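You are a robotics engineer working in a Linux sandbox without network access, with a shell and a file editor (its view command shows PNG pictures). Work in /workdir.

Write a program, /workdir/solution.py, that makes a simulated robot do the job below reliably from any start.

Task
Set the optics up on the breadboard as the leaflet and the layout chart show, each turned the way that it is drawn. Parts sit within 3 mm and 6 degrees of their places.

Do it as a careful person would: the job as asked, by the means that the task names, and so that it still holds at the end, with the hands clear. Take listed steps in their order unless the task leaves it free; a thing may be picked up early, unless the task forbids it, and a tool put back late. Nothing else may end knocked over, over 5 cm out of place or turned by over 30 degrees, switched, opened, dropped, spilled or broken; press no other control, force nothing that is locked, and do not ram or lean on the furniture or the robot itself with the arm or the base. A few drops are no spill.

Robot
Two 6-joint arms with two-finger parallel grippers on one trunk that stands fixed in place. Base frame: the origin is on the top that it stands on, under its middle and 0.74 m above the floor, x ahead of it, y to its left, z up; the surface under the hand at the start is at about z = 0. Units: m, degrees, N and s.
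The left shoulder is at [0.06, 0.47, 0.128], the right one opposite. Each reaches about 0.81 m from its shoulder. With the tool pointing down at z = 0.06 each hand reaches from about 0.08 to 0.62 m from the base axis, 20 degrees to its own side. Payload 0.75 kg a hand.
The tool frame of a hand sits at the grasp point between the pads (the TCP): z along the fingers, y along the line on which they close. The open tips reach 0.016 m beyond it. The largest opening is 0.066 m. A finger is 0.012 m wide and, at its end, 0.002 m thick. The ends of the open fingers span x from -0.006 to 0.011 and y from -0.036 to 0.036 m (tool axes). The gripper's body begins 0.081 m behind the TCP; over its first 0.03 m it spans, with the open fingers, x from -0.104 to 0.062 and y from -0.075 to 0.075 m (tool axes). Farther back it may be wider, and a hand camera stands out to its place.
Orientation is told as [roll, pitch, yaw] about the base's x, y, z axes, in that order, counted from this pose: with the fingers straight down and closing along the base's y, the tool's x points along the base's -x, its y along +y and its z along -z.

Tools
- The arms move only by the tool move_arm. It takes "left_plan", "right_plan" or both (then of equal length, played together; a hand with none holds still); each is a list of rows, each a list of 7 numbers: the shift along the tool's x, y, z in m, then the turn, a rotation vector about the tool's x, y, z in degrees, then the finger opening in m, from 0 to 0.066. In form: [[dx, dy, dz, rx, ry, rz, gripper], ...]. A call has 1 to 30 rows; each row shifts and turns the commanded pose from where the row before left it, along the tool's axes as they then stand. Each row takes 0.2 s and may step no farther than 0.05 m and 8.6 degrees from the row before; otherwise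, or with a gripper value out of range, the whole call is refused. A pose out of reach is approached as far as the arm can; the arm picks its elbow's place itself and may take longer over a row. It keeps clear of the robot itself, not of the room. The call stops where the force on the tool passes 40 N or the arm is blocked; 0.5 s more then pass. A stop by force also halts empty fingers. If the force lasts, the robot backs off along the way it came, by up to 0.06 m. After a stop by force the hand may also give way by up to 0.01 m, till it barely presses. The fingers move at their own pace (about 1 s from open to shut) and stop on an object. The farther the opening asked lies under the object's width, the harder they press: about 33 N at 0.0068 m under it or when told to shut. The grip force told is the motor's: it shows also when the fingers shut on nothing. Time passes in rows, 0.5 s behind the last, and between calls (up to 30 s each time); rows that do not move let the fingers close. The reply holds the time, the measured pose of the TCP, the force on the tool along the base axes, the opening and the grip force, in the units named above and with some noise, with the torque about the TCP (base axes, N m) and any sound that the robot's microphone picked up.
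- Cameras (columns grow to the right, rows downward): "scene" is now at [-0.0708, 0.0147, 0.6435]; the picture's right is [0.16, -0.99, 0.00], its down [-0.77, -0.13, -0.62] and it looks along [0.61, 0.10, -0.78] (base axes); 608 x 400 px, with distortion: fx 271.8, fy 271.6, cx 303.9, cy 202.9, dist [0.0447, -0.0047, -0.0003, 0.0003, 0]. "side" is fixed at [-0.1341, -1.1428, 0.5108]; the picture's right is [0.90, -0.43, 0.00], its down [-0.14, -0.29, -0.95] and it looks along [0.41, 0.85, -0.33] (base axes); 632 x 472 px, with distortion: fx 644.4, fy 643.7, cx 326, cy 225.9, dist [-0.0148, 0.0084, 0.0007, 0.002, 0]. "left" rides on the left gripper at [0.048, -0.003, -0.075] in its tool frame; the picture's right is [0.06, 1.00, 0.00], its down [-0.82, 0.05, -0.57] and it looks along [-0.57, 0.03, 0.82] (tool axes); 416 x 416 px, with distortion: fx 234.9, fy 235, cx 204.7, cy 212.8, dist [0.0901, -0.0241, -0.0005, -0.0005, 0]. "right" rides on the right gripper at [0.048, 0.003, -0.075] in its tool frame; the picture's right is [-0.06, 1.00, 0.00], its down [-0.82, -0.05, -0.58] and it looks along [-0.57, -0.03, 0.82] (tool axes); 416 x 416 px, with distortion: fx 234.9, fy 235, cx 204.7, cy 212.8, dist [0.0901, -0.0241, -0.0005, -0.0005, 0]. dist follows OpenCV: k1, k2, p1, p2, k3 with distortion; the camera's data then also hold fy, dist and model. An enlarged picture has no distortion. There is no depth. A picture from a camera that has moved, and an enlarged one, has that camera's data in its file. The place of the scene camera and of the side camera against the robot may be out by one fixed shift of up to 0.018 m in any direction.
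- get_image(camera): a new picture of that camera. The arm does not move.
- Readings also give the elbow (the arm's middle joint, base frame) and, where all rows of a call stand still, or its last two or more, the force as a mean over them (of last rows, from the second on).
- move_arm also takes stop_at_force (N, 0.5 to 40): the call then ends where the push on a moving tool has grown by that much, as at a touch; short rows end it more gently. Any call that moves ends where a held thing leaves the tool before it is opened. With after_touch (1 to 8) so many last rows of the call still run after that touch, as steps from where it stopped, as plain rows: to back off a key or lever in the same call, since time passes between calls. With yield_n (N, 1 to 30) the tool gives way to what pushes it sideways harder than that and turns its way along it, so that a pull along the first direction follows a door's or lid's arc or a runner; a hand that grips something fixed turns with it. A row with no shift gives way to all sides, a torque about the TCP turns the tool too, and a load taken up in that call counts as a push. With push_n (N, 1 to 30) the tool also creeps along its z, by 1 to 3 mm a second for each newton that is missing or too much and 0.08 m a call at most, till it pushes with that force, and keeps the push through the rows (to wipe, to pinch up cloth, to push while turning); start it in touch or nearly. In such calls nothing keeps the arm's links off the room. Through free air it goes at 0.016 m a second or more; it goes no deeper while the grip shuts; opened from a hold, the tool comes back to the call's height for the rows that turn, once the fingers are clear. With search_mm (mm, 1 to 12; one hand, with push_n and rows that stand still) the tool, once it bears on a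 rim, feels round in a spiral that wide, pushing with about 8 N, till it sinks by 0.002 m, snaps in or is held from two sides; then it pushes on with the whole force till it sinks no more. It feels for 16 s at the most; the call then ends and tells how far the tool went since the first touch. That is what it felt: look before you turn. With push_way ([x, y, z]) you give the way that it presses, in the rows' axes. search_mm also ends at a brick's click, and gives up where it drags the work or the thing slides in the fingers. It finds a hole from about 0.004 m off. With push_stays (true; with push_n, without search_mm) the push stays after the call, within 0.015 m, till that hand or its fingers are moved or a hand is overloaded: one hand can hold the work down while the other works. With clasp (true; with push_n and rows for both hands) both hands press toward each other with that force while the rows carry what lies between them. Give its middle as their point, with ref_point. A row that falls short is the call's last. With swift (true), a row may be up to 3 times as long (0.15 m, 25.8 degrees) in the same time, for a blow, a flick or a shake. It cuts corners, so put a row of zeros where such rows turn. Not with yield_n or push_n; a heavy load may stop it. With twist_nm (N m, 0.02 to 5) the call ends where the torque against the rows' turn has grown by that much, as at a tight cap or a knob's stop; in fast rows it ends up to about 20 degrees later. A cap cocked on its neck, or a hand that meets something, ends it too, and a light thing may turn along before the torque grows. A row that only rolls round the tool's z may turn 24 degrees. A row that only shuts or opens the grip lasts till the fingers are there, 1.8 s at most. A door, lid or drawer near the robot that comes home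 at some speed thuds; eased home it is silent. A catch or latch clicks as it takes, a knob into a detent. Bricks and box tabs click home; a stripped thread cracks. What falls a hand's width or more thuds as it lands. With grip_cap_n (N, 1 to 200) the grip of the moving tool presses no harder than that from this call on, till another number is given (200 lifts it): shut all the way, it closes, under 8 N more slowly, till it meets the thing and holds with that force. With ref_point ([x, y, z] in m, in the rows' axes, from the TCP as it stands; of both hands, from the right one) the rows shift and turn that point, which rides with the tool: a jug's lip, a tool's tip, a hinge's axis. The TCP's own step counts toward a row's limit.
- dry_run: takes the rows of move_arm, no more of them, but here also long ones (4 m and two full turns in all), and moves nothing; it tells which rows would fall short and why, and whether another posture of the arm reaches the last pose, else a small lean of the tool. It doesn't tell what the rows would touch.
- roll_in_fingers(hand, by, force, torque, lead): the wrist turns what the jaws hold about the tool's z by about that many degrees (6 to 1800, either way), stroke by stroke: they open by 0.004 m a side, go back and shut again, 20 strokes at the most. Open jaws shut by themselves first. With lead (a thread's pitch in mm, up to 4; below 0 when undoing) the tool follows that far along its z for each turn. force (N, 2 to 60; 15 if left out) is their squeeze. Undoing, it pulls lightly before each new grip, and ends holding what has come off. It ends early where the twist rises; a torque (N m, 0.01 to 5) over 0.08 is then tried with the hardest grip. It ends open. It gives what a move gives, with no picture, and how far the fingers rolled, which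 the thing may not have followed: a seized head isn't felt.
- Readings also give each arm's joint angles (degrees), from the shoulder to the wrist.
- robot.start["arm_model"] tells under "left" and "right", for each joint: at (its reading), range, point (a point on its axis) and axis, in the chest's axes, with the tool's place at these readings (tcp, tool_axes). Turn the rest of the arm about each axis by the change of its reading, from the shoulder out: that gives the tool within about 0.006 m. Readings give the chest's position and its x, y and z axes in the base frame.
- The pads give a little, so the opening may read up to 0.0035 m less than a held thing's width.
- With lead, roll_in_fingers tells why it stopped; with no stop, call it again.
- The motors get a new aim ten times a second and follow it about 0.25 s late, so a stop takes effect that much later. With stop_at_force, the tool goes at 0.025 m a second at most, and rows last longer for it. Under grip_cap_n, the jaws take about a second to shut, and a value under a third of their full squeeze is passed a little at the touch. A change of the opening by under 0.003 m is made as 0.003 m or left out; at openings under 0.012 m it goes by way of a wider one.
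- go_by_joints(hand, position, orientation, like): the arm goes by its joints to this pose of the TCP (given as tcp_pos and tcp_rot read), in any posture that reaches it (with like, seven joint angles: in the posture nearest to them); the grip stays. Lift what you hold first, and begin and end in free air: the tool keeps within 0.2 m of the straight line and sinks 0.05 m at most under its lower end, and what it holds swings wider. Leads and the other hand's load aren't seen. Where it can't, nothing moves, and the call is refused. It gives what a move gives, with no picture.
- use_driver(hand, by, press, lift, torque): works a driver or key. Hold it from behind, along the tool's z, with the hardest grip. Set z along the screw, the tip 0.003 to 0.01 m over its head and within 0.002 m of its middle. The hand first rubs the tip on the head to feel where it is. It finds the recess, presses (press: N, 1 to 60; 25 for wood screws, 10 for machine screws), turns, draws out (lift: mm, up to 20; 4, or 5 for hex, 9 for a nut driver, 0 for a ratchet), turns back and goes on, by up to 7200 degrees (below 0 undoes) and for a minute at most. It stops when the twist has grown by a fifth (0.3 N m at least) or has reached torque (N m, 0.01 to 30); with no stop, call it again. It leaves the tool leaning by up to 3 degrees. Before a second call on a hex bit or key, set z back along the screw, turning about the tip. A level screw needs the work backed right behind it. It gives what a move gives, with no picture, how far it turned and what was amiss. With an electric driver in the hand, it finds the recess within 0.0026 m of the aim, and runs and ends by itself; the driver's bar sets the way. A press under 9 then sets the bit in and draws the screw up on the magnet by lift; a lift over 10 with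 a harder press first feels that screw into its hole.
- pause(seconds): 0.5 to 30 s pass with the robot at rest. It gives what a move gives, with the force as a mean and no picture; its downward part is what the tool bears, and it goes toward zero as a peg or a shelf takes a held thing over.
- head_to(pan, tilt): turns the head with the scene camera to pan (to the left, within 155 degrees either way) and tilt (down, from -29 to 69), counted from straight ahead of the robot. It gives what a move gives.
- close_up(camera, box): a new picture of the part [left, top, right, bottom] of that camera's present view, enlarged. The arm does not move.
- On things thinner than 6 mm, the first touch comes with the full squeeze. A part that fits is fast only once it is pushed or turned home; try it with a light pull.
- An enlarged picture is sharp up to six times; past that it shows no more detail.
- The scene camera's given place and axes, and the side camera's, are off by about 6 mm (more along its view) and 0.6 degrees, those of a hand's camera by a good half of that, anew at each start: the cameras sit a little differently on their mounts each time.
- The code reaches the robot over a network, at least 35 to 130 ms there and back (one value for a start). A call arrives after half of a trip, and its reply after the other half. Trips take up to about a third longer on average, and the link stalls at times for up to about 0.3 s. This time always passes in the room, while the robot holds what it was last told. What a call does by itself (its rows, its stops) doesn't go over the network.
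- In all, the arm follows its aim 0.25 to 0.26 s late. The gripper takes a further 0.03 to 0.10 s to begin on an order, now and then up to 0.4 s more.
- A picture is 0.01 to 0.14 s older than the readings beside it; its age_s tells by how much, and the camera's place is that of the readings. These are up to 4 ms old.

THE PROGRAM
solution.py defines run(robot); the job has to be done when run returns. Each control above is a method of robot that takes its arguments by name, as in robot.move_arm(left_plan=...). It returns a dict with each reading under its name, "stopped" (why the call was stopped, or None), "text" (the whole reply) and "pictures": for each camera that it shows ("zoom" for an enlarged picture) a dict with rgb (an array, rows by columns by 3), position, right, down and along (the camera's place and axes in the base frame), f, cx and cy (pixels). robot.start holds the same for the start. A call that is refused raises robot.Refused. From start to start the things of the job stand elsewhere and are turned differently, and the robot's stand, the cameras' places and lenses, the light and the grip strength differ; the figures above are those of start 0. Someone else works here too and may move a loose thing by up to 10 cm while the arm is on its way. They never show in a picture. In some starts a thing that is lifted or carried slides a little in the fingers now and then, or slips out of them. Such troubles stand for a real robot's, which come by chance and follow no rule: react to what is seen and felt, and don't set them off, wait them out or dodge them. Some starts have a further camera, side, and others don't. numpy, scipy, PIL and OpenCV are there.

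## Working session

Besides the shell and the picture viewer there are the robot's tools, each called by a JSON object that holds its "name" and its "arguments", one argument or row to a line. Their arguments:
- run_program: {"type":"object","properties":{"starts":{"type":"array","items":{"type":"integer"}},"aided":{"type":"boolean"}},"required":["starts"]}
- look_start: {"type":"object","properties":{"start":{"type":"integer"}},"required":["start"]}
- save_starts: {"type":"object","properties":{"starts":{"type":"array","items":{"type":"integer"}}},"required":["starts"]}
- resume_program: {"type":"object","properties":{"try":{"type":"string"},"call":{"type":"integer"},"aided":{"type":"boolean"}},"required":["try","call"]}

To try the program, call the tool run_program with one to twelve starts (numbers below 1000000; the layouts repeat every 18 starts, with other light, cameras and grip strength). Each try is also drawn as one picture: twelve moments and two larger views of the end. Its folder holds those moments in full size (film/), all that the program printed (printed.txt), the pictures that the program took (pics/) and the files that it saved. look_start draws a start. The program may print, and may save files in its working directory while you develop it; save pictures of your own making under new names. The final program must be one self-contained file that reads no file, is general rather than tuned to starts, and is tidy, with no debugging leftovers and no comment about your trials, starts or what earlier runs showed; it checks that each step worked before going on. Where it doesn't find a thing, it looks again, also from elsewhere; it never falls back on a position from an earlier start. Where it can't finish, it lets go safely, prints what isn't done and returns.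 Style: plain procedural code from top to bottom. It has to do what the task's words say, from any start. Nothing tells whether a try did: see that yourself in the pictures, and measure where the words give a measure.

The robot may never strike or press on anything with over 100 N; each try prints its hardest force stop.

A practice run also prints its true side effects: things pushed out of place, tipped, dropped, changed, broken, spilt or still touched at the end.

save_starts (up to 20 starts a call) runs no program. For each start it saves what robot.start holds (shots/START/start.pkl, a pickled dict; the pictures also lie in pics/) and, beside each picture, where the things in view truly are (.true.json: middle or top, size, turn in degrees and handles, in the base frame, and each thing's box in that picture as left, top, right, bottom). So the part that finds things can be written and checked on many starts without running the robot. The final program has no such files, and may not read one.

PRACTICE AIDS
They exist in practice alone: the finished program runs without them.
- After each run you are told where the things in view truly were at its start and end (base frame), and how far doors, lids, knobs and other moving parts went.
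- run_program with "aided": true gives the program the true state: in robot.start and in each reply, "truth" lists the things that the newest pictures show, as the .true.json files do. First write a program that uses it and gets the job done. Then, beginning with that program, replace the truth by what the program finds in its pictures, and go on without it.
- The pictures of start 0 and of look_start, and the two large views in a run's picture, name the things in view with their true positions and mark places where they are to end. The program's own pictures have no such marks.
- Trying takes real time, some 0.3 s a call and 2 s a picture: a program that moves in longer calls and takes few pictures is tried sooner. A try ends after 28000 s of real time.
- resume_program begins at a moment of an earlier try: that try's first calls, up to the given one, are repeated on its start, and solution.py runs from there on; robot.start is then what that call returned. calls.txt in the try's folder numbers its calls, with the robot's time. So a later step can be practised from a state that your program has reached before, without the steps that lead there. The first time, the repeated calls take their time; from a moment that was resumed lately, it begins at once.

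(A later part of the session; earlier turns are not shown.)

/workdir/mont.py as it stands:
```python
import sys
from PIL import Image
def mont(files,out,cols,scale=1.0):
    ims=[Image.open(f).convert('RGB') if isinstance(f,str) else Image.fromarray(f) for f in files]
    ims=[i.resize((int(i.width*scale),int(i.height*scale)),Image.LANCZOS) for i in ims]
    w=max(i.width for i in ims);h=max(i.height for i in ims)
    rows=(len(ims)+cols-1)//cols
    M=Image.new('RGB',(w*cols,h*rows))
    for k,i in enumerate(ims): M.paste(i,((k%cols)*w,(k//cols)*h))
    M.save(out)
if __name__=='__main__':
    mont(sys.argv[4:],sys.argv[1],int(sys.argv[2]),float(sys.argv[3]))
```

View /tmp/a.png

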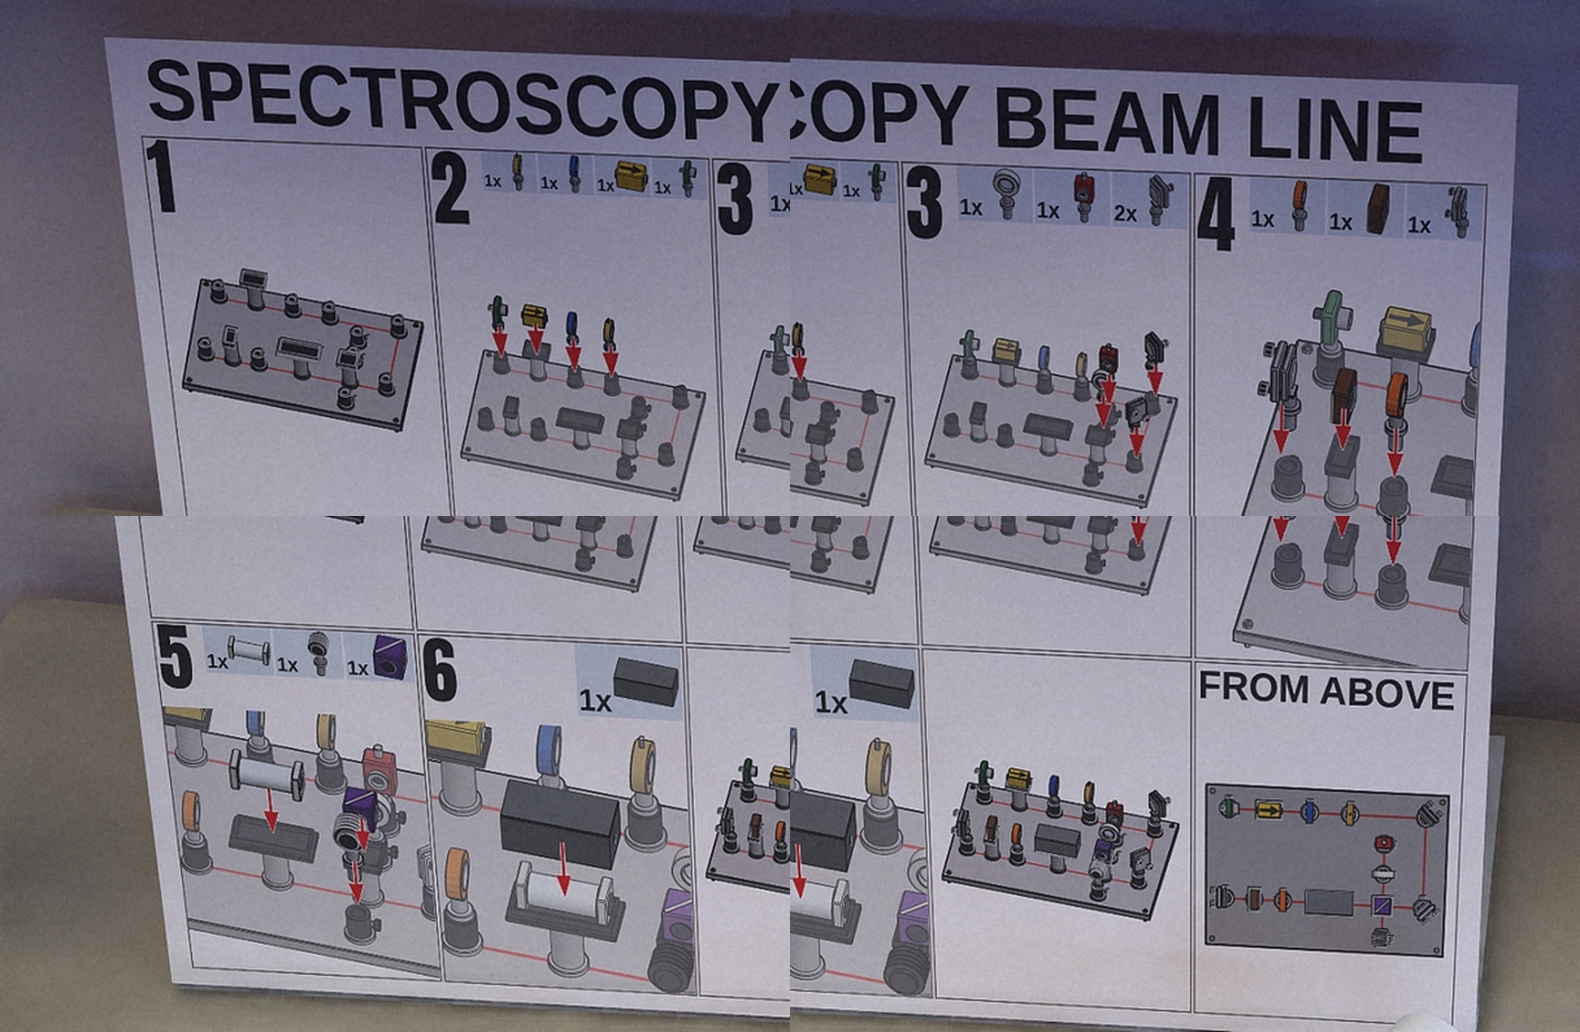

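View /tmp/b.png

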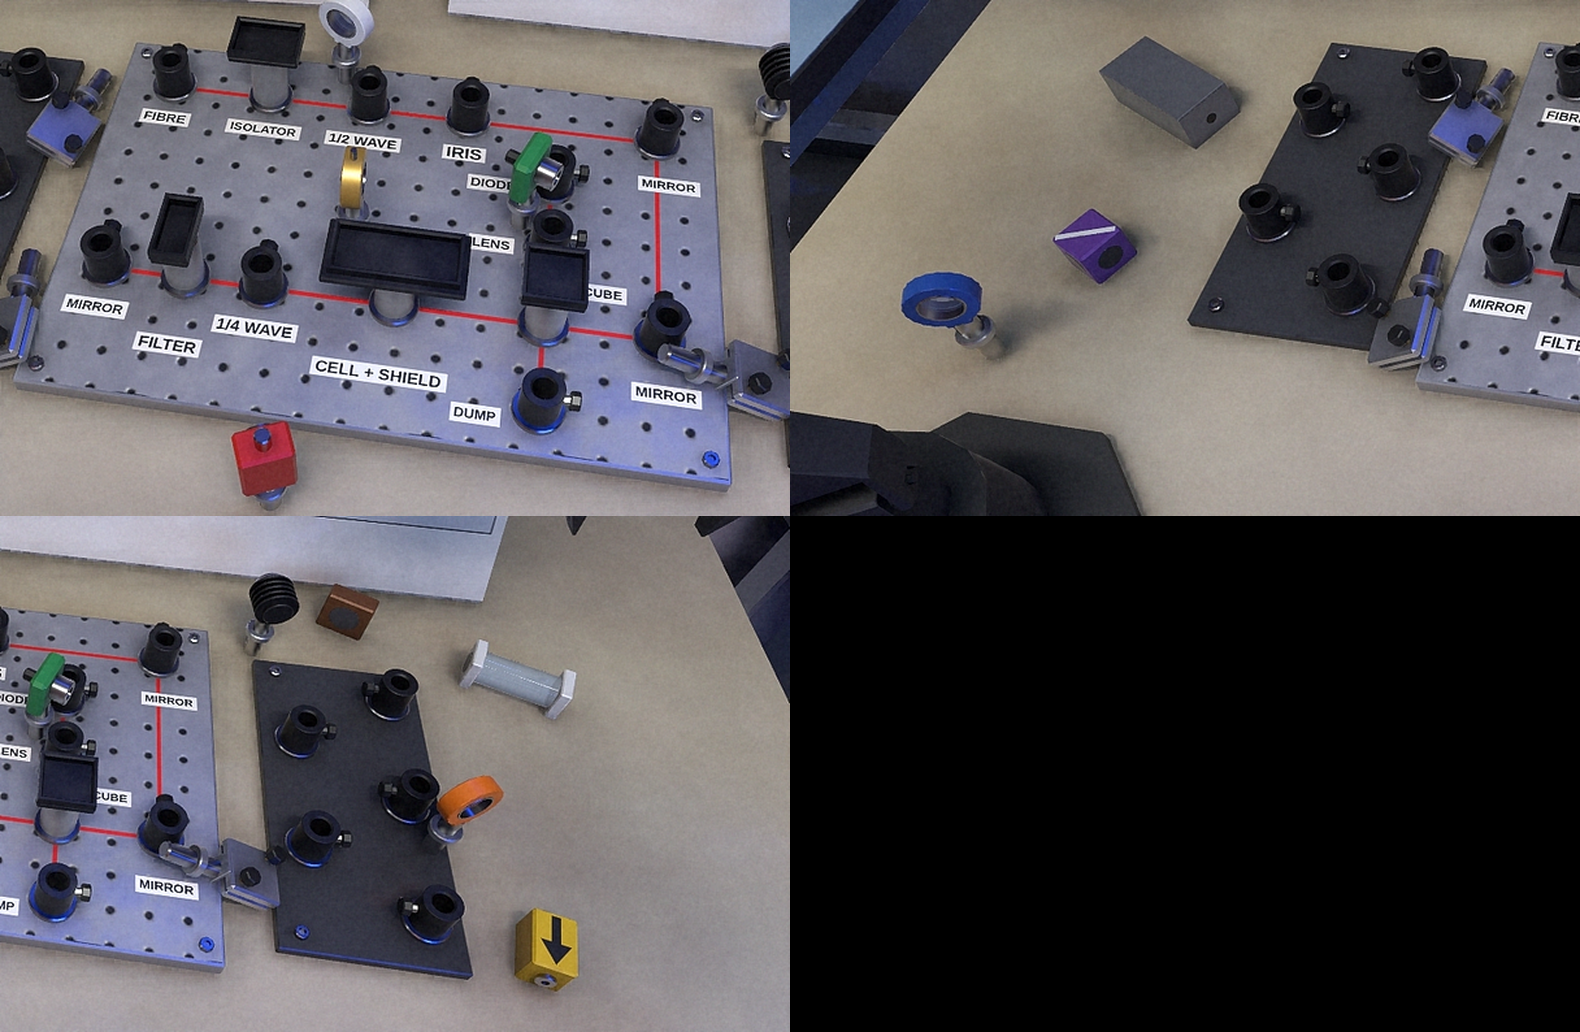

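```bash
cd /workdir; python - <<'E'
import json,pickle
for s in range(18):
    T={}
    for c in ['scene','side','left','right']:
        try: 
            for t in json.load(open(f'shots/{s}/pics/000_{c}.true.json'))['things']: T[(t['name'],tuple(t['centre']))]=t
        except Exception as e: print(e)
    st=pickle.load(open(f'shots/{s}/start.pkl','rb'))
    print('---',s,st['left_tcp_pos'],st['right_tcp_pos'],st['head pan, tilt'],st['pictures']['scene']['position'], list(st['pictures']))
    print('; '.join(f"{t['name'].split()[-1] if 'plate' not in t['name'] else t['name'][:4]} {t['centre'][0]:.3f},{t['centre'][1]:.3f},{t['centre'][2]:.3f} y{t['yaw']:.0f}"+(f" T{t['tilt']}" if t['tilt'] else '') for t in T.values()))
E
python - <<'E'
from PIL import Image
import sys; sys.path.insert(0,'/workdir')
from mont import mont
mont([f'/workdir/shots/{s}/pics/000_scene.png' for s in range(9)],'/tmp/a.png',3)
mont([f'/workdir/shots/{s}/pics/000_scene.png' for s in range(9,18)],'/tmp/b.png',3)
E
```

```text
--- 0 [0.3748, 0.6512, 0.2279] [0.424, -0.3409, 0.241] [9.4, 51.5] [-0.0708  0.0147  0.6435] ['scene', 'right', 'left', 'side']
collimator 0.379,-0.032,0.052 y-23; half 0.205,0.525,0.041 y-62; iris 0.353,0.075,0.057 y-178; mirror 0.426,0.281,0.017 y-103 T91; mirror 0.285,-0.158,0.026 y1 T116; mirror 0.269,0.277,0.017 y-85 T90; quar 0.329,-0.303,0.049 y116; lens 0.486,0.100,0.053 y65; photodiode 0.176,0.095,0.047 y114; dump 0.495,-0.196,0.039 y98; isolator 0.262,-0.360,0.013 y167; cube 0.279,0.492,0.015 y65; cell 0.485,-0.389,0.014 y71; shield 0.409,0.504,0.017 y-114; block 0.531,-0.268,0.018 y66; chart 0.669,-0.175,0.133 y-90
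--- 1 [0.395, 0.4701, 0.2345] [0.37, -0.3063, 0.2406] [8.1, 62.9] [-0.0866  0.0104  0.6271] ['scene', 'right', 'left', 'side']
collimator 0.179,-0.188,0.039 y-129; half 0.368,0.291,0.049 y-112; iris 0.347,-0.333,0.017 y-43 T95; mirror 0.228,0.274,0.018 y66 T91; mirror 0.495,-0.160,0.029 y-20 T99; mirror 0.339,0.180,0.017 y-95 T93; quar 0.252,-0.196,0.053 y125; lens 0.495,-0.014,0.053 y63; photodiode 0.204,0.384,0.047 y-84; dump 0.200,-0.088,0.039 y-100; isolator 0.493,-0.433,0.013 y-34; cube 0.175,0.076,0.015 y-33; cell 0.175,-0.287,0.014 y176; shield 0.525,0.360,0.017 y91; block 0.165,-0.353,0.018 y-136; chart 0.641,-0.299,0.133 y-90
--- 2 [0.3427, 0.0832, 0.2395] [0.3174, -0.1556, 0.2786] [5.9, 60.5] [-0.0825  0.0079  0.6303] ['scene', 'right', 'left', 'side']
collimator 0.187,-0.205,0.039 y5; half 0.193,0.422,0.014 y78 T78; iris 0.496,-0.246,0.045 y-36; mirror 0.215,0.500,0.019 y-32 T90; mirror 0.362,-0.206,0.022 y44 T86; mirror 0.370,0.275,0.017 y-94 T92; quar 0.436,-0.127,0.053 y123; lens 0.172,0.203,0.041 y54; photodiode 0.307,0.458,0.047 y46; dump 0.108,0.082,0.013 y172 T82; isolator 0.359,-0.375,0.013 y-30; cube 0.283,0.596,0.015 y-66; cell 0.425,-0.486,0.014 y103; shield 0.087,0.238,0.017 y179; block 0.191,-0.365,0.018 y-139; chart 0.639,-0.270,0.133 y-88
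--- 3 [0.3443, 0.0784, 0.239] [0.2819, -0.2139, 0.3159] [5.7, 60.3] [-0.0823  0.0078  0.6304] ['scene', 'right', 'left', 'side']
collimator 0.353,-0.313,0.047 y-17; half 0.392,0.218,0.053 y159; iris 0.262,-0.152,0.057 y48; mirror 0.360,0.107,0.029 y-27 T99; mirror 0.448,-0.034,0.029 y56 T99; mirror 0.269,0.126,0.029 y3 T99; quar 0.271,-0.052,0.053 y-124; lens 0.274,0.204,0.053 y-180; photodiode 0.434,0.441,0.047 y149; dump 0.359,0.018,0.052 y-168; isolator 0.468,-0.369,0.013 y54; cube 0.307,0.559,0.015 y24; cell 0.125,-0.311,0.014 y-149; shield 0.168,0.327,0.017 y115; block 0.351,-0.475,0.018 y-7; leaflet 0.614,0.268,0.133 y-90
--- 4 [0.3959, 0.4719, 0.281] [0.2849, -0.3844, 0.2863] [2.0, 64.4] [-0.0882  0.0025  0.6252] ['scene', 'right', 'left', 'side']
collimator 0.521,-0.330,0.039 y83; half 0.206,0.331,0.041 y-63; iris 0.452,-0.378,0.045 y113; mirror 0.379,0.136,0.029 y-58 T99; mirror 0.328,-0.195,0.038 y-170 T143; mirror 0.469,0.427,0.019 y-102 T90; quar 0.372,-0.389,0.041 y-52; lens 0.374,0.042,0.053 y165; photodiode 0.273,0.449,0.047 y94; dump 0.440,-0.458,0.039 y-112; isolator 0.056,-0.113,0.013 y-122; cube 0.079,0.128,0.015 y-169; cell 0.232,-0.402,0.014 y21; shield 0.371,0.518,0.017 y-101; block 0.223,-0.313,0.018 y-60; leaflet 0.633,0.308,0.133 y-92
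--- 5 [0.3963, 0.4714, 0.2975] [0.2806, -0.3448, 0.3047] [4.1, 66.7] [-0.0922  0.0049  0.6223] ['scene', 'right', 'left', 'side']
collimator 0.245,-0.104,0.052 y54; half 0.327,0.251,0.053 y165; iris 0.526,-0.148,0.045 y-40; mirror 0.508,-0.003,0.026 y114 T115; mirror 0.425,-0.125,0.029 y169 T99; mirror 0.188,0.303,0.016 y-125 T99; quar 0.199,-0.292,0.041 y162; lens 0.425,0.478,0.041 y-128; photodiode 0.376,0.545,0.047 y32; dump 0.518,-0.280,0.039 y125; isolator 0.573,-0.473,0.013 y-8; cube 0.203,0.411,0.015 y118; cell 0.167,-0.343,0.014 y174; shield 0.057,0.297,0.017 y21; block 0.279,-0.440,0.018 y167; leaflet 0.618,0.278,0.133 y-88
--- 6 [0.3381, 0.1023, 0.2393] [0.31, -0.1682, 0.2408] [1.3, 52.3] [-0.0706  0.0021  0.6421] ['scene', 'right', 'left', 'side']
collimator 0.531,-0.142,0.039 y-80; half 0.234,0.243,0.053 y145; iris 0.530,-0.060,0.045 y15; mirror 0.224,0.400,0.019 y-7 T90; mirror 0.204,-0.136,0.019 y-179 T90; mirror 0.523,0.219,0.012 y-154 T71; quar 0.418,-0.058,0.053 y173; lens 0.421,0.401,0.049 y-85; photodiode 0.200,0.350,0.047 y135; dump 0.381,-0.334,0.039 y-145; isolator 0.457,-0.335,0.013 y33; cube 0.399,0.623,0.015 y-9; cell 0.121,-0.226,0.014 y-63; shield 0.401,0.545,0.017 y-4; block 0.342,-0.393,0.018 y-79; chart 0.669,-0.125,0.133 y-90
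--- 7 [0.3945, 0.4715, 0.2021] [0.3945, -0.4688, 0.202] [0.2, 59.2] [-8.020e-02  3.000e-04  6.321e-01] ['scene', 'right', 'left', 'side']
collimator 0.185,-0.417,0.039 y-104; half 0.207,0.295,0.041 y30; iris 0.538,-0.037,0.045 y43; mirror 0.204,0.437,0.012 y7 T71; mirror 0.247,-0.499,0.019 y-16 T90; mirror 0.348,0.062,0.029 y-15 T99; quar 0.202,-0.142,0.041 y119; lens 0.383,0.151,0.053 y-52; photodiode 0.511,0.080,0.047 y86; dump 0.289,-0.381,0.039 y-97; isolator 0.102,-0.178,0.013 y128; cube 0.259,0.534,0.015 y38; cell 0.128,-0.278,0.014 y-31; shield 0.484,0.484,0.017 y43; block 0.420,-0.370,0.018 y-41; leaflet 0.659,0.283,0.133 y-90
--- 8 [0.3963, 0.468, 0.2768] [0.3221, -0.3185, 0.282] [-0.7, 59.0] [-0.0799 -0.001   0.6323] ['scene', 'right', 'left', 'side']
collimator 0.500,-0.483,0.039 y111; half 0.521,0.152,0.041 y-36; iris 0.230,-0.150,0.057 y-47; mirror 0.498,0.283,0.016 y173 T99; mirror 0.531,-0.137,0.017 y-162 T92; mirror 0.368,0.028,0.029 y-135 T99; quar 0.197,-0.435,0.041 y-29; lens 0.319,0.197,0.053 y14; photodiode 0.408,0.406,0.047 y68; dump 0.457,-0.121,0.052 y-163; isolator 0.358,-0.448,0.013 y139; cube 0.464,0.474,0.015 y-117; cell 0.523,-0.379,0.014 y65; shield 0.325,0.468,0.017 y-48; block 0.264,-0.418,0.018 y-97; chart 0.669,-0.225,0.133 y-90
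--- 9 [0.3946, 0.4708, 0.2026] [0.3943, -0.4689, 0.2019] [-7.4, 51.2] [-0.07   -0.0118  0.6439] ['scene', 'right', 'left', 'side']
collimator 0.232,-0.017,0.052 y53; half 0.231,0.240,0.041 y-95; iris 0.451,-0.285,0.045 y42; mirror 0.357,0.156,0.026 y-177 T116; mirror 0.272,-0.279,0.019 y86 T90; mirror 0.233,0.404,0.019 y-94 T90; quar 0.191,-0.458,0.041 y-57; lens 0.411,0.436,0.041 y131; photodiode 0.520,0.126,0.047 y-21; dump 0.395,-0.382,0.047 y96; isolator 0.157,-0.287,0.013 y42; cube 0.169,0.384,0.015 y104; cell 0.308,-0.521,0.014 y85; shield 0.481,0.360,0.017 y7; block 0.524,-0.335,0.018 y-167; chart 0.669,-0.275,0.133 y-90
--- 10 [0.3344, 0.114, 0.2397] [0.3954, -0.4716, 0.2339] [12.3, 68.8] [-0.0969  0.0138  0.6199] ['scene', 'right', 'left', 'side']
collimator 0.373,-0.325,0.039 y6; half 0.183,0.424,0.049 y33; iris 0.162,0.073,0.057 y81; mirror 0.067,0.200,0.019 y-3 T90; mirror 0.255,-0.074,0.029 y-178 T99; mirror 0.394,0.448,0.017 y2 T94; quar 0.422,-0.037,0.041 y34; lens 0.091,0.091,0.041 y86; photodiode 0.355,0.548,0.047 y69; dump 0.279,0.094,0.052 y-93; isolator 0.193,-0.317,0.013 y-46; cube -0.019,0.258,0.015 y135; cell 0.008,-0.262,0.014 y100; shield 0.220,0.573,0.017 y66; block 0.230,-0.404,0.018 y91; leaflet 0.521,0.362,0.133 y-81
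--- 11 [0.2862, 0.0347, 0.2388] [0.3203, -0.2698, 0.2902] [-0.8, 59.0] [-0.0799 -0.0012  0.6323] ['scene', 'right', 'left', 'side']
collimator 0.427,-0.028,0.052 y84; half 0.457,0.262,0.049 y-166; iris 0.240,-0.122,0.057 y-166; mirror 0.380,0.392,0.019 y8 T90; mirror 0.537,-0.153,0.016 y163 T99; mirror 0.362,0.049,0.029 y59 T99; quar 0.382,-0.121,0.053 y117; lens 0.178,0.329,0.041 y23; photodiode 0.517,0.213,0.047 y55; dump 0.538,-0.343,0.039 y78; isolator 0.298,-0.503,0.013 y164; cube 0.474,0.373,0.015 y-83; cell 0.423,-0.474,0.014 y8; shield 0.138,0.138,0.017 y81; block 0.524,-0.254,0.018 y52; chart 0.671,-0.275,0.133 y-90
--- 12 [0.3446, 0.0721, 0.2389] [0.269, -0.2306, 0.3105] [-5.2, 55.4] [-0.075  -0.0078  0.6375] ['scene', 'right', 'left', 'side']
collimator 0.397,-0.186,0.052 y105; half 0.187,0.061,0.041 y-18; iris 0.474,-0.458,0.045 y20; mirror 0.484,0.214,0.026 y118 T111; mirror 0.297,-0.301,0.024 y-136 T99; mirror 0.260,0.349,0.024 y65 T99; quar 0.348,-0.069,0.053 y28; lens 0.346,0.120,0.053 y131; photodiode 0.383,0.005,0.025 y92 T90; dump 0.423,-0.038,0.052 y83; isolator 0.128,-0.285,0.013 y101; cube 0.175,0.276,0.015 y-117; cell 0.212,-0.396,0.014 y-12; shield 0.092,0.276,0.017 y-12; block 0.252,-0.475,0.018 y-46; leaflet 0.644,0.296,0.133 y-85
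--- 13 [0.2873, 0.0169, 0.2387] [0.3109, -0.2799, 0.3015] [6.5, 59.8] [-0.0817  0.0089  0.6312] ['scene', 'right', 'left', 'side']
collimator 0.092,-0.330,0.039 y116; half 0.241,0.244,0.053 y-76; iris 0.442,-0.148,0.045 y-109; mirror 0.328,0.329,0.017 y-91 T92; mirror 0.436,-0.265,0.019 y156 T90; mirror 0.305,0.134,0.029 y137 T99; quar 0.339,0.015,0.053 y-28; lens 0.137,0.154,0.053 y-137; photodiode 0.111,0.067,0.047 y157; dump 0.259,-0.156,0.047 y-136; isolator 0.110,-0.144,0.013 y-2; cube 0.433,0.358,0.015 y142; cell 0.295,-0.346,0.014 y95; shield 0.249,0.607,0.017 y170; block 0.424,-0.054,0.018 y89; chart 0.569,-0.125,0.133 y-90
--- 14 [0.3961, 0.4716, 0.2821] [0.2984, -0.3913, 0.289] [3.1, 46.8] [-0.064   0.0053  0.6512] ['scene', 'right', 'left', 'side']
collimator 0.167,-0.263,0.039 y-176; half 0.453,0.461,0.041 y114; iris 0.312,-0.381,0.045 y150; mirror 0.255,0.068,0.029 y65 T99; mirror 0.423,0.011,0.029 y8 T99; mirror 0.520,0.476,0.019 y-162 T90; quar 0.461,-0.085,0.053 y26; lens 0.369,0.236,0.053 y141; photodiode 0.273,0.206,0.059 y52; dump 0.188,-0.380,0.039 y-70; isolator 0.255,-0.460,0.013 y-126; cube 0.344,0.532,0.015 y27; cell 0.433,-0.458,0.014 y38; shield 0.492,0.570,0.017 y108; block 0.430,-0.339,0.018 y-139; leaflet 0.669,0.275,0.133 y-90
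--- 15 [0.3959, 0.4706, 0.2822] [0.3666, -0.4483, 0.2894] [-0.7, 60.8] [-0.0827 -0.001   0.6298] ['scene', 'right', 'left', 'side']
collimator 0.322,-0.362,0.047 y-177; half 0.485,0.199,0.041 y54; iris 0.338,-0.167,0.022 y175 T95; mirror 0.302,0.025,0.029 y152 T99; mirror 0.372,-0.061,0.029 y-111 T99; mirror 0.217,0.232,0.017 y-89 T94; quar 0.481,-0.428,0.041 y-96; lens 0.207,0.043,0.053 y-159; photodiode 0.284,0.491,0.047 y-103; dump 0.397,-0.489,0.039 y-36; isolator 0.276,-0.455,0.013 y40; cube 0.106,0.317,0.015 y140; cell 0.121,-0.283,0.014 y33; shield 0.128,0.171,0.017 y-130; block 0.477,-0.295,0.018 y62; chart 0.616,-0.240,0.133 y-90
--- 16 [0.3668, 0.6659, 0.2589] [0.3013, -0.1869, 0.2824] [6.2, 64.4] [-0.0887  0.0077  0.6251] ['scene', 'right', 'left', 'side']
collimator 0.311,-0.337,0.039 y-1; half 0.340,0.317,0.041 y105; iris 0.279,-0.274,0.045 y170; mirror 0.369,0.407,0.024 y109 T99; mirror 0.294,-0.478,0.019 y21 T90; mirror 0.484,0.459,0.019 y47 T80; quar 0.433,-0.025,0.053 y89; lens 0.241,0.587,0.041 y-124; photodiode 0.444,0.080,0.059 y2; dump 0.464,-0.402,0.039 y-142; isolator 0.058,-0.245,0.013 y137; cube 0.110,0.621,0.015 y-93; cell 0.056,-0.111,0.014 y11; shield 0.357,0.562,0.017 y54; block 0.055,-0.338,0.018 y-43; chart 0.608,-0.133,0.133 y-88
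--- 17 [0.3464, 0.0681, 0.239] [0.2684, -0.2305, 0.3159] [4.9, 61.8] [-0.0845  0.0064  0.6284] ['scene', 'right', 'left', 'side']
collimator 0.520,-0.328,0.039 y-167; half 0.209,0.192,0.041 y34; iris 0.542,-0.233,0.045 y91; mirror 0.481,0.358,0.022 y73 T109; mirror 0.332,-0.191,0.023 y-114 T101; mirror 0.284,0.424,0.019 y115 T90; quar 0.520,-0.395,0.041 y121; lens 0.269,0.143,0.053 y-19; photodiode 0.344,0.147,0.059 y-164; dump 0.419,0.048,0.052 y2; isolator 0.097,-0.149,0.013 y98; cube 0.431,0.490,0.015 y91; cell 0.166,-0.269,0.014 y125; shield 0.260,0.562,0.017 y-75; block 0.214,-0.441,0.018 y162; leaflet 0.658,0.262,0.133 y-89
```

View /tmp/a.png

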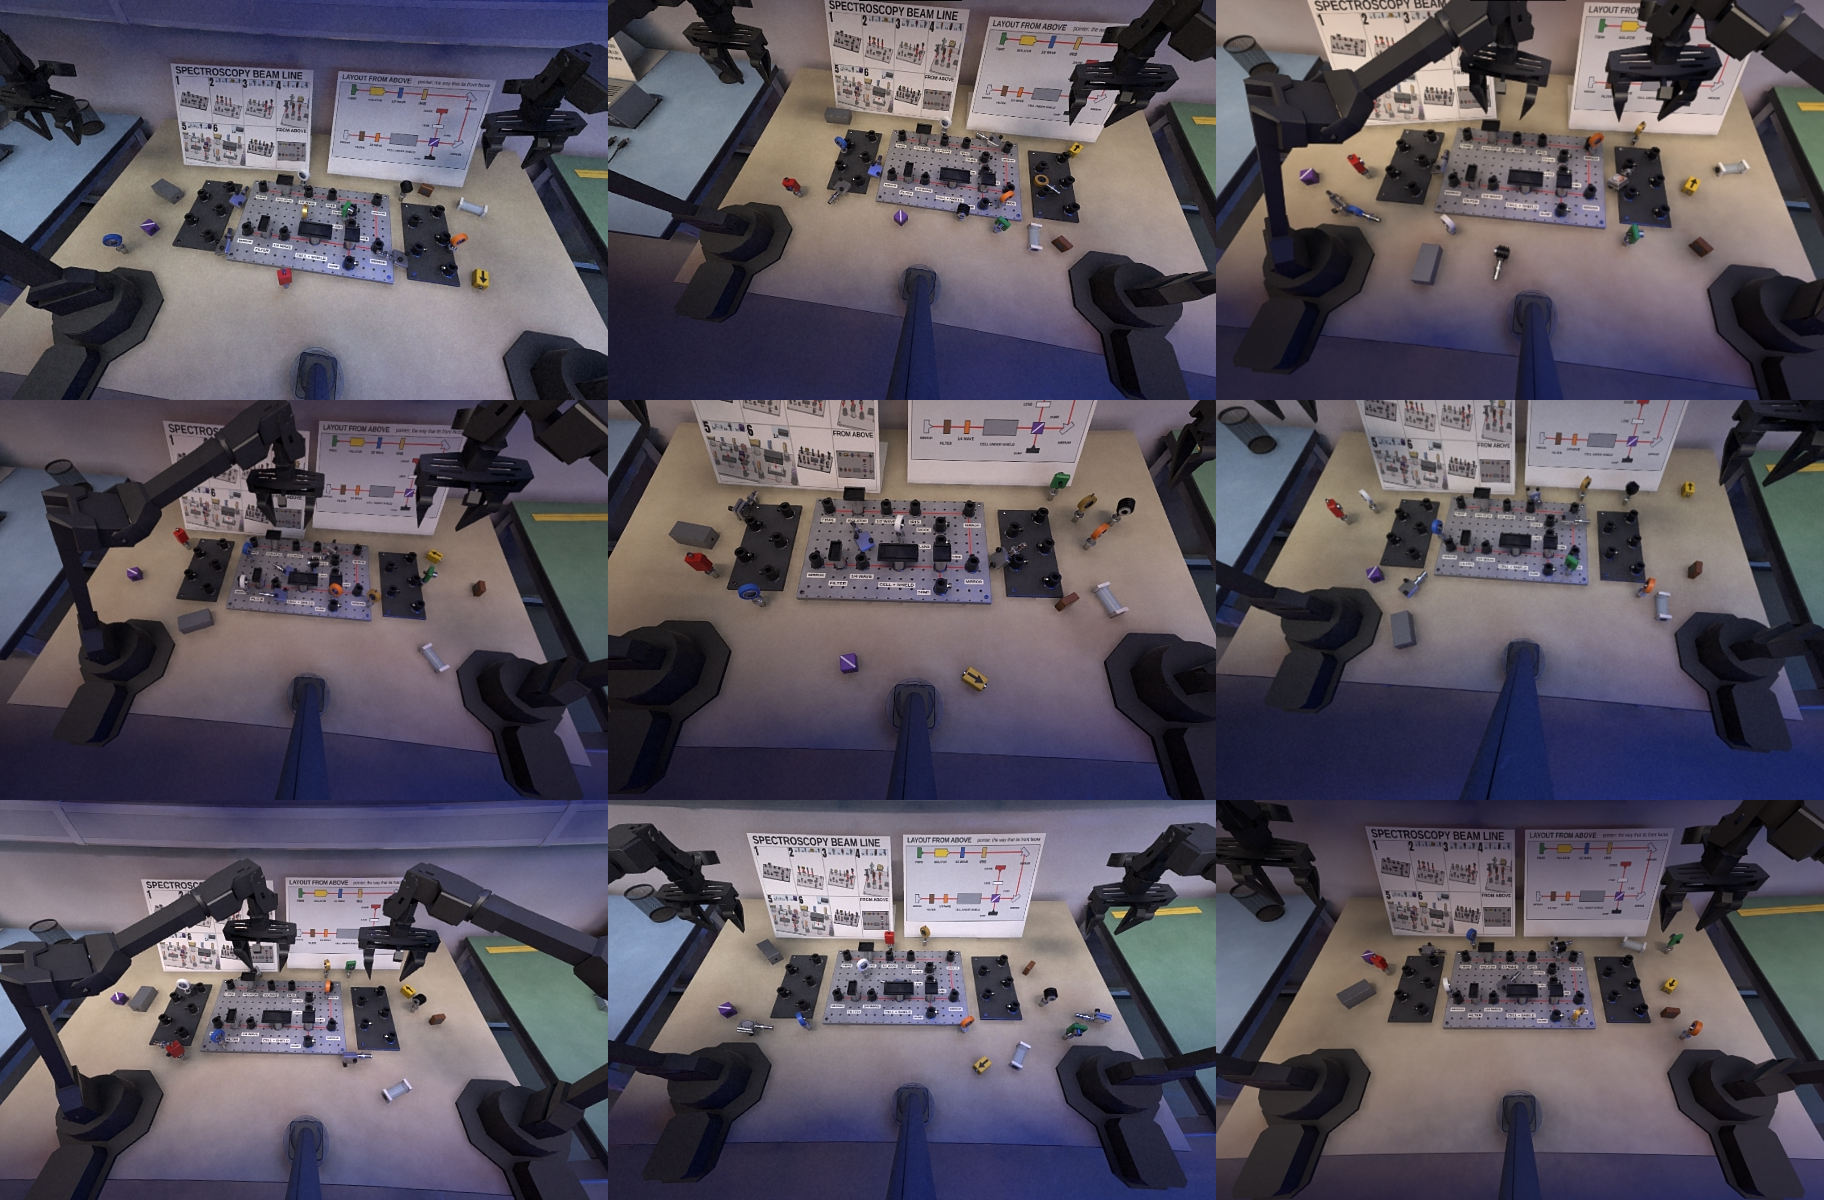

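View /tmp/b.png

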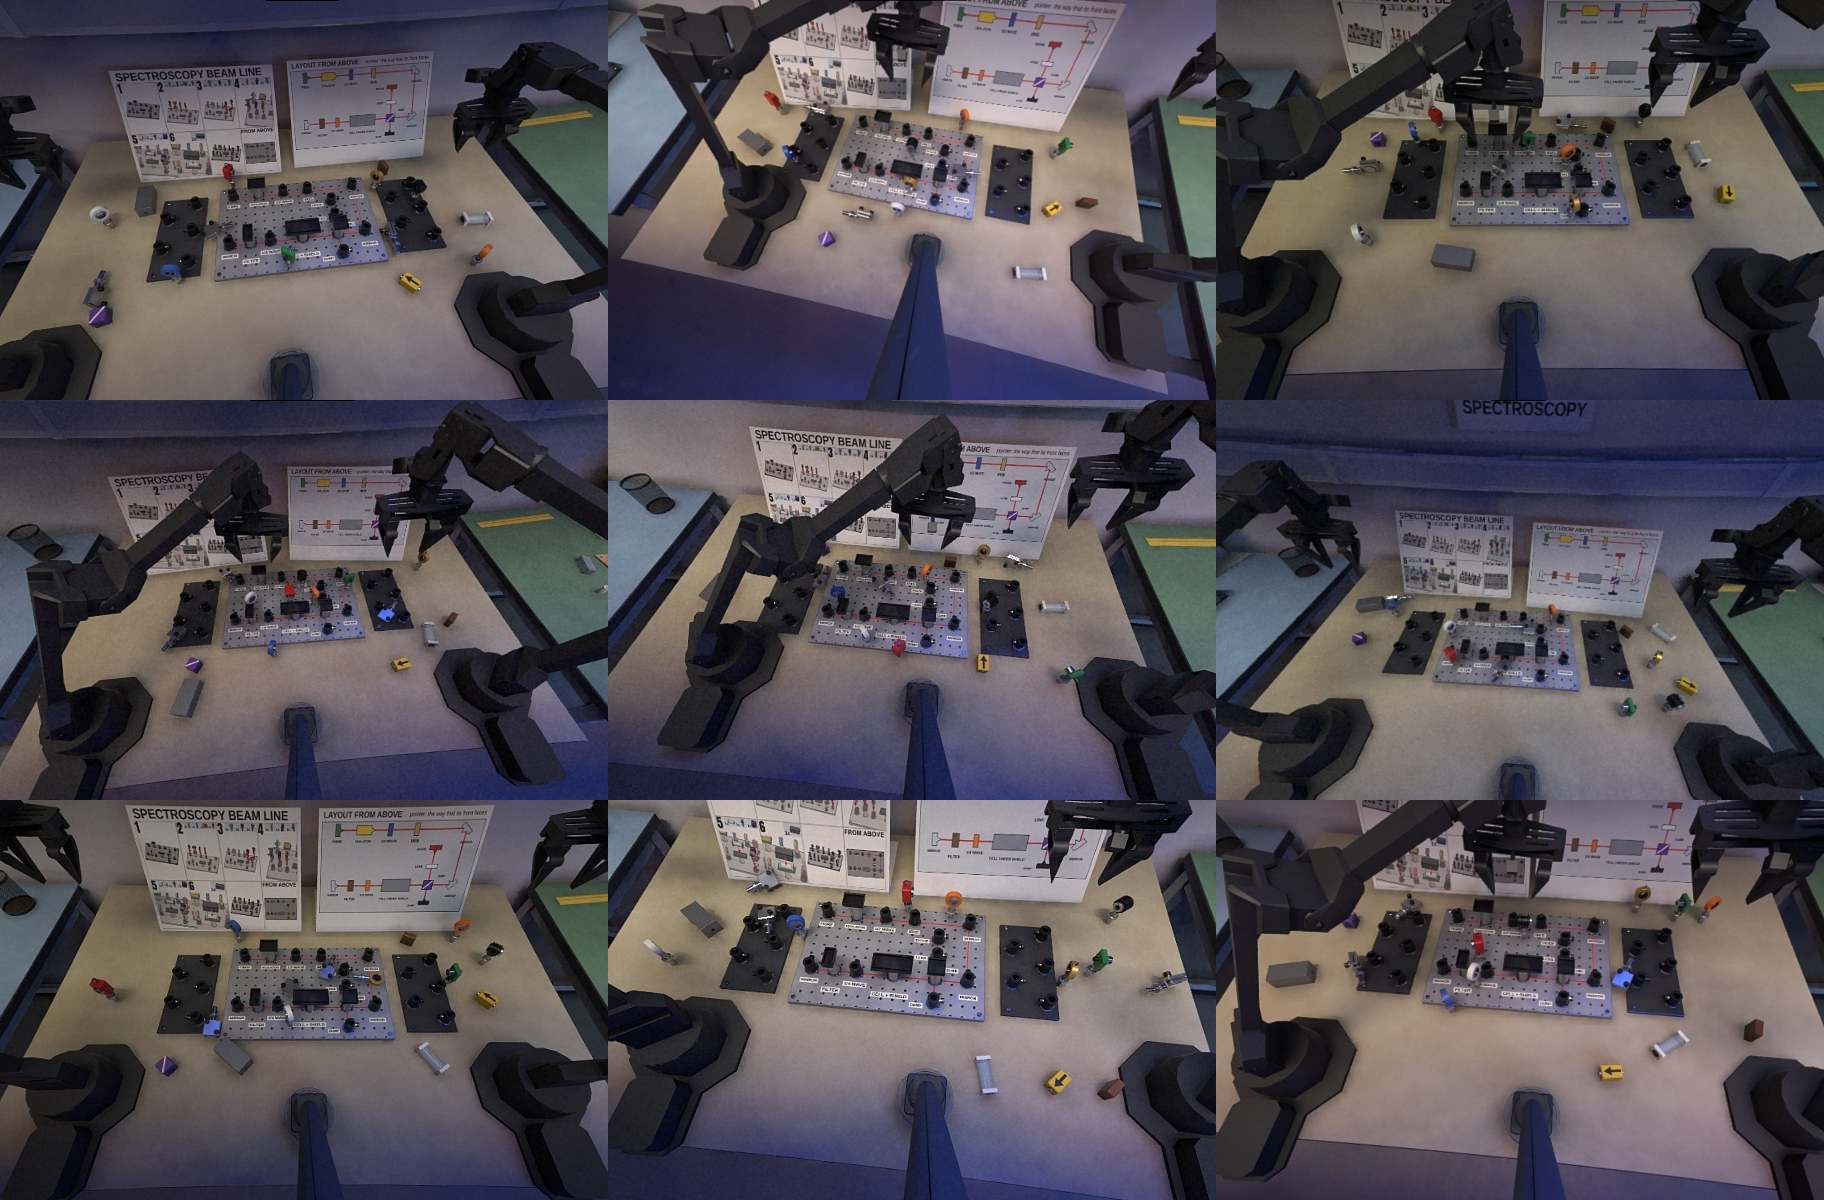

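```bash
cd /workdir; pip list 2>/dev/null | head -40; which gcc cc g++; cat > solution.py <<'E'
import numpy as np, time, os
def run(robot):
    print(os.getcwd(), os.cpu_count(), [a for a in dir(robot) if not a.startswith('_')])
    def T(name,**k):
        t=time.time(); r=getattr(robot,name)(**k); dt=time.time()-t
        print(name, round(dt,2), 't',r.get('time_s'), list(r.get('pictures',{})), r.get('right_tcp_pos'), r.get('right_tcp_rot'), r.get('right_contact_force'), r['stopped'])
        return r
    r=T('move_arm',right_plan=[[0.02,0,0,0,0,0,0.066]]*5)
    print(r['text']); print(r.keys())
    r=T('move_arm',right_plan=[[0,0,0,0,0,0,0.066]])
    r=T('move_arm',right_plan=[[0,0,0,0,0,0,0.066]])
    r=T('pause',seconds=1)
    for i in range(6): r=T('move_arm',right_plan=[[0,0.001,0,0,0,0,0.066]])
    for i in range(6): r=T('move_arm',right_plan=[[0,-0.001,0,0,0,0,0.066]])
    r=T('move_arm',right_plan=[[0,0.002,0,0,0,0,0.066]]*30)
    r=T('get_image',camera='right')
    r=T('get_image',camera='scene')
    r=T('close_up',camera='right',box=[100,100,300,300])
    print(r['pictures']['zoom']['rgb'].shape)
    r=T('go_by_joints',hand='right',position=[0.3,-0.2,0.2],orientation=[0,0,30])
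    print(r['text'])
    r=T('go_by_joints',hand='right',position=[0.3,-0.2,0.201],orientation=[0,0,30])
    r=T('go_by_joints',hand='right',position=[0.3,-0.2,0.202],orientation=[0,0,30])
    r=T('head_to',pan=0,tilt=55)
    print(r['text'])
    r=T('dry_run',right_plan=[[0,0.5,0,0,0,0,0.066]])
    print(r['text'])
    t=time.time(); a=np.random.rand(1000,1000); 
    for i in range(10): a@a
    print('mm',time.time()-t)
E
```

```text
which: no gcc in (/usr/local/sbin:/usr/local/bin:/usr/sbin:/usr/bin:/sbin:/bin)
which: no cc in (/usr/local/sbin:/usr/local/bin:/usr/sbin:/usr/bin:/sbin:/bin)
which: no g++ in (/usr/local/sbin:/usr/local/bin:/usr/sbin:/usr/bin:/sbin:/bin)
```

{"name": "run_program", "arguments": {
  "starts": [7]
}}

```text
start 7: the program ran to its end; ended at 25 s after 25 calls; force stops 0; side effects: none; picture: runs/003_start7/film.png
truly, at the start (base frame, m): fibre collimator middle [0.185, -0.417, 0.039], turned -104.0 degrees; half-wave plate middle [0.207, 0.295, 0.041], turned 30.0 degrees; brass iris middle [0.538, -0.037, 0.045], turned 43.0 degrees; silver mirror middle [0.204, 0.437, 0.012], turned 7.0 degrees; silver mirror middle [0.247, -0.499, 0.019], turned -16.0 degrees; silver mirror middle [0.348, 0.062, 0.029], turned -15.0 degrees; quarter-wave plate middle [0.202, -0.142, 0.041], turned 119.0 degrees; focusing lens middle [0.383, 0.151, 0.053], turned -52.0 degrees; red photodiode middle [0.511, 0.08, 0.047], turned 86.0 degrees; beam dump middle [0.289, -0.381, 0.039], turned -97.0 degrees; optical isolator middle [0.102, -0.178, 0.013], turned 128.0 degrees; splitter cube middle [0.259, 0.534, 0.015], turned 38.0 degrees; vapour cell middle [0.128, -0.278, 0.014], turned -31.0 degrees; magnetic shield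 middle [0.484, 0.484, 0.017], turned 43.0 degrees; filter block middle [0.42, -0.37, 0.018], turned -41.0 degrees; leaflet middle [0.659, 0.283, 0.133], turned -90.0 degrees
truly, at the end (base frame, m): fibre collimator middle [0.185, -0.417, 0.039], turned -104.0 degrees; half-wave plate middle [0.207, 0.295, 0.041], turned 30.0 degrees; brass iris middle [0.538, -0.037, 0.045], turned 43.0 degrees; silver mirror middle [0.204, 0.437, 0.012], turned 7.0 degrees; silver mirror middle [0.247, -0.499, 0.019], turned -16.0 degrees; silver mirror middle [0.348, 0.062, 0.029], turned -15.0 degrees; quarter-wave plate middle [0.202, -0.142, 0.041], turned 119.0 degrees; focusing lens middle [0.383, 0.151, 0.053], turned -52.0 degrees; red photodiode middle [0.511, 0.08, 0.047], turned 86.0 degrees; beam dump middle [0.289, -0.381, 0.039], turned -97.0 degrees; optical isolator middle [0.102, -0.178, 0.013], turned 128.0 degrees; splitter cube middle [0.259, 0.534, 0.015], turned 38.0 degrees; vapour cell middle [0.128, -0.278, 0.014], turned -31.0 degrees; magnetic shield middle [0.484, 0.484, 0.017], turned 43.0 degrees; filter block middle [0.42, -0.37, 0.018], turned -41.0 degrees; leaflet middle [0.659, 0.283, 0.133], turned -90.0 degrees
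.6] None
move_arm 0.18 t 13.0 [] [0.2957, -0.4659, 0.2043] [-0.2, 0.9, 0.1] [0.9, 1.0, 0.2] None
move_arm 0.2 t 13.7 [] [0.2958, -0.4669, 0.2041] [-0.2, 0.9, 0.1] [1.1, 0.7, 0.8] None
move_arm 1.45 t 20.3 [] [0.2918, -0.4117, 0.2016] [-0.4, 1.3, 0.0] [-1.9, -0.9, -0.9] None
get_image 0.54 t None ['right'] None None None None
get_image 0.41 t None ['scene'] None None None None
close_up 0.25 t None ['zoom'] None None None None
(416, 416, 3)
go_by_joints 0.49 t 21.9 [] [0.2979, -0.2036, 0.1922] [-0.4, 1.5, 30.2] [-1.9, -2.6, -1.1] None
time_s: 21.9
left_tcp_pos: [0.3949, 0.4715, 0.2025]
left_tcp_rot: [0.0, 1.1, 0.0]
left_contact_force: [-0.3, -0.4, -0.5]
left_wrist_torque: [-0.01, -0.01, 0.01]
left_gripper_width: 0.066
left_grip_force: 0.1
left_joint angles: [-0.2, -3.6, 0.0, 99.1, 0.0, 85.6, -0.3]
left_elbow: [0.1001, 0.47, 0.4312]
right_tcp_pos: [0.2979, -0.2036, 0.1922]
right_tcp_rot: [-0.4, 1.5, 30.2]
right_contact_force: [-1.9, -2.6, -1.1]
right_wrist_torque: [0.0, 0.02, 0.02]
right_gripper_width: 0.066
right_grip_force: 0.2
right_joint angles: [48.2, 0.9, 0.0, 95.8, 0.1, 84.9, 17.9]
right_elbow: [0.103, -0.422, 0.4271]
chest position: [0.0001, -0.0001, 0.128]
chest axes: [[1.0, 0.0, 0.0], [0.0, 1.0, 0.0], [0.0, 0.0, 1.0]]
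head pan, tilt: [0.2, 59.2]
go_by_joints 0.22 t 22.6 [] [0.2981, -0.2034, 0.1931] [-0.4, 1.4, 30.2] [-2.4, -2.8, -2.1] None
go_by_joints 0.19 t 23.4 [] [0.298, -0.2035, 0.1936] [-0.4, 1.4, 30.2] [-1.5, -2.9, -1.8] None
head_to 0.28 t 24.5 [] [0.2983, -0.2031, 0.1944] [-0.4, 1.3, 30.2] [-2.1, -3.1, -2.1] None
time_s: 24.5
left_tcp_pos: [0.395, 0.4715, 0.2025]
left_tcp_rot: [0.0, 1.1, 0.0]
left_contact_force: [-1.1, 1.2, 0.8]
left_wrist_torque: [0.0, 0.02, 0.0]
left_gripper_width: 0.066
left_grip_force: 0.0
left_joint angles: [-0.2, -3.6, 0.0, 99.1, 0.0, 85.6, -0.3]
left_elbow: [0.101, 0.4701, 0.4311]
right_tcp_pos: [0.2983, -0.2031, 0.1944]
right_tcp_rot: [-0.4, 1.3, 30.2]
right_contact_force: [-2.1, -3.1, -2.1]
right_wrist_torque: [0.03, -0.01, 0.04]
right_gripper_width: 0.066
right_grip_force: 0.1
right_joint angles: [48.2, 1.0, 0.0, 95.3, 0.1, 85.1, 18.0]
right_elbow: [0.103, -0.422, 0.4271]
chest position: [0.0001, -0.0001, 0.128]
chest axes: [[1.0, 0.0, 0.0], [0.0, 1.0, 0.0], [0.0, 0.0, 1.0]]
head pan, tilt: [0.0, 55.1]
dry_run 0.09 t None [] None None None None
right hand would fall short: row 1 (row 1: the arm is stretched; short by 0.192 m and 0.0 degrees; no clear posture reaches the last pose from here)
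mm 0.28403258323669434
```

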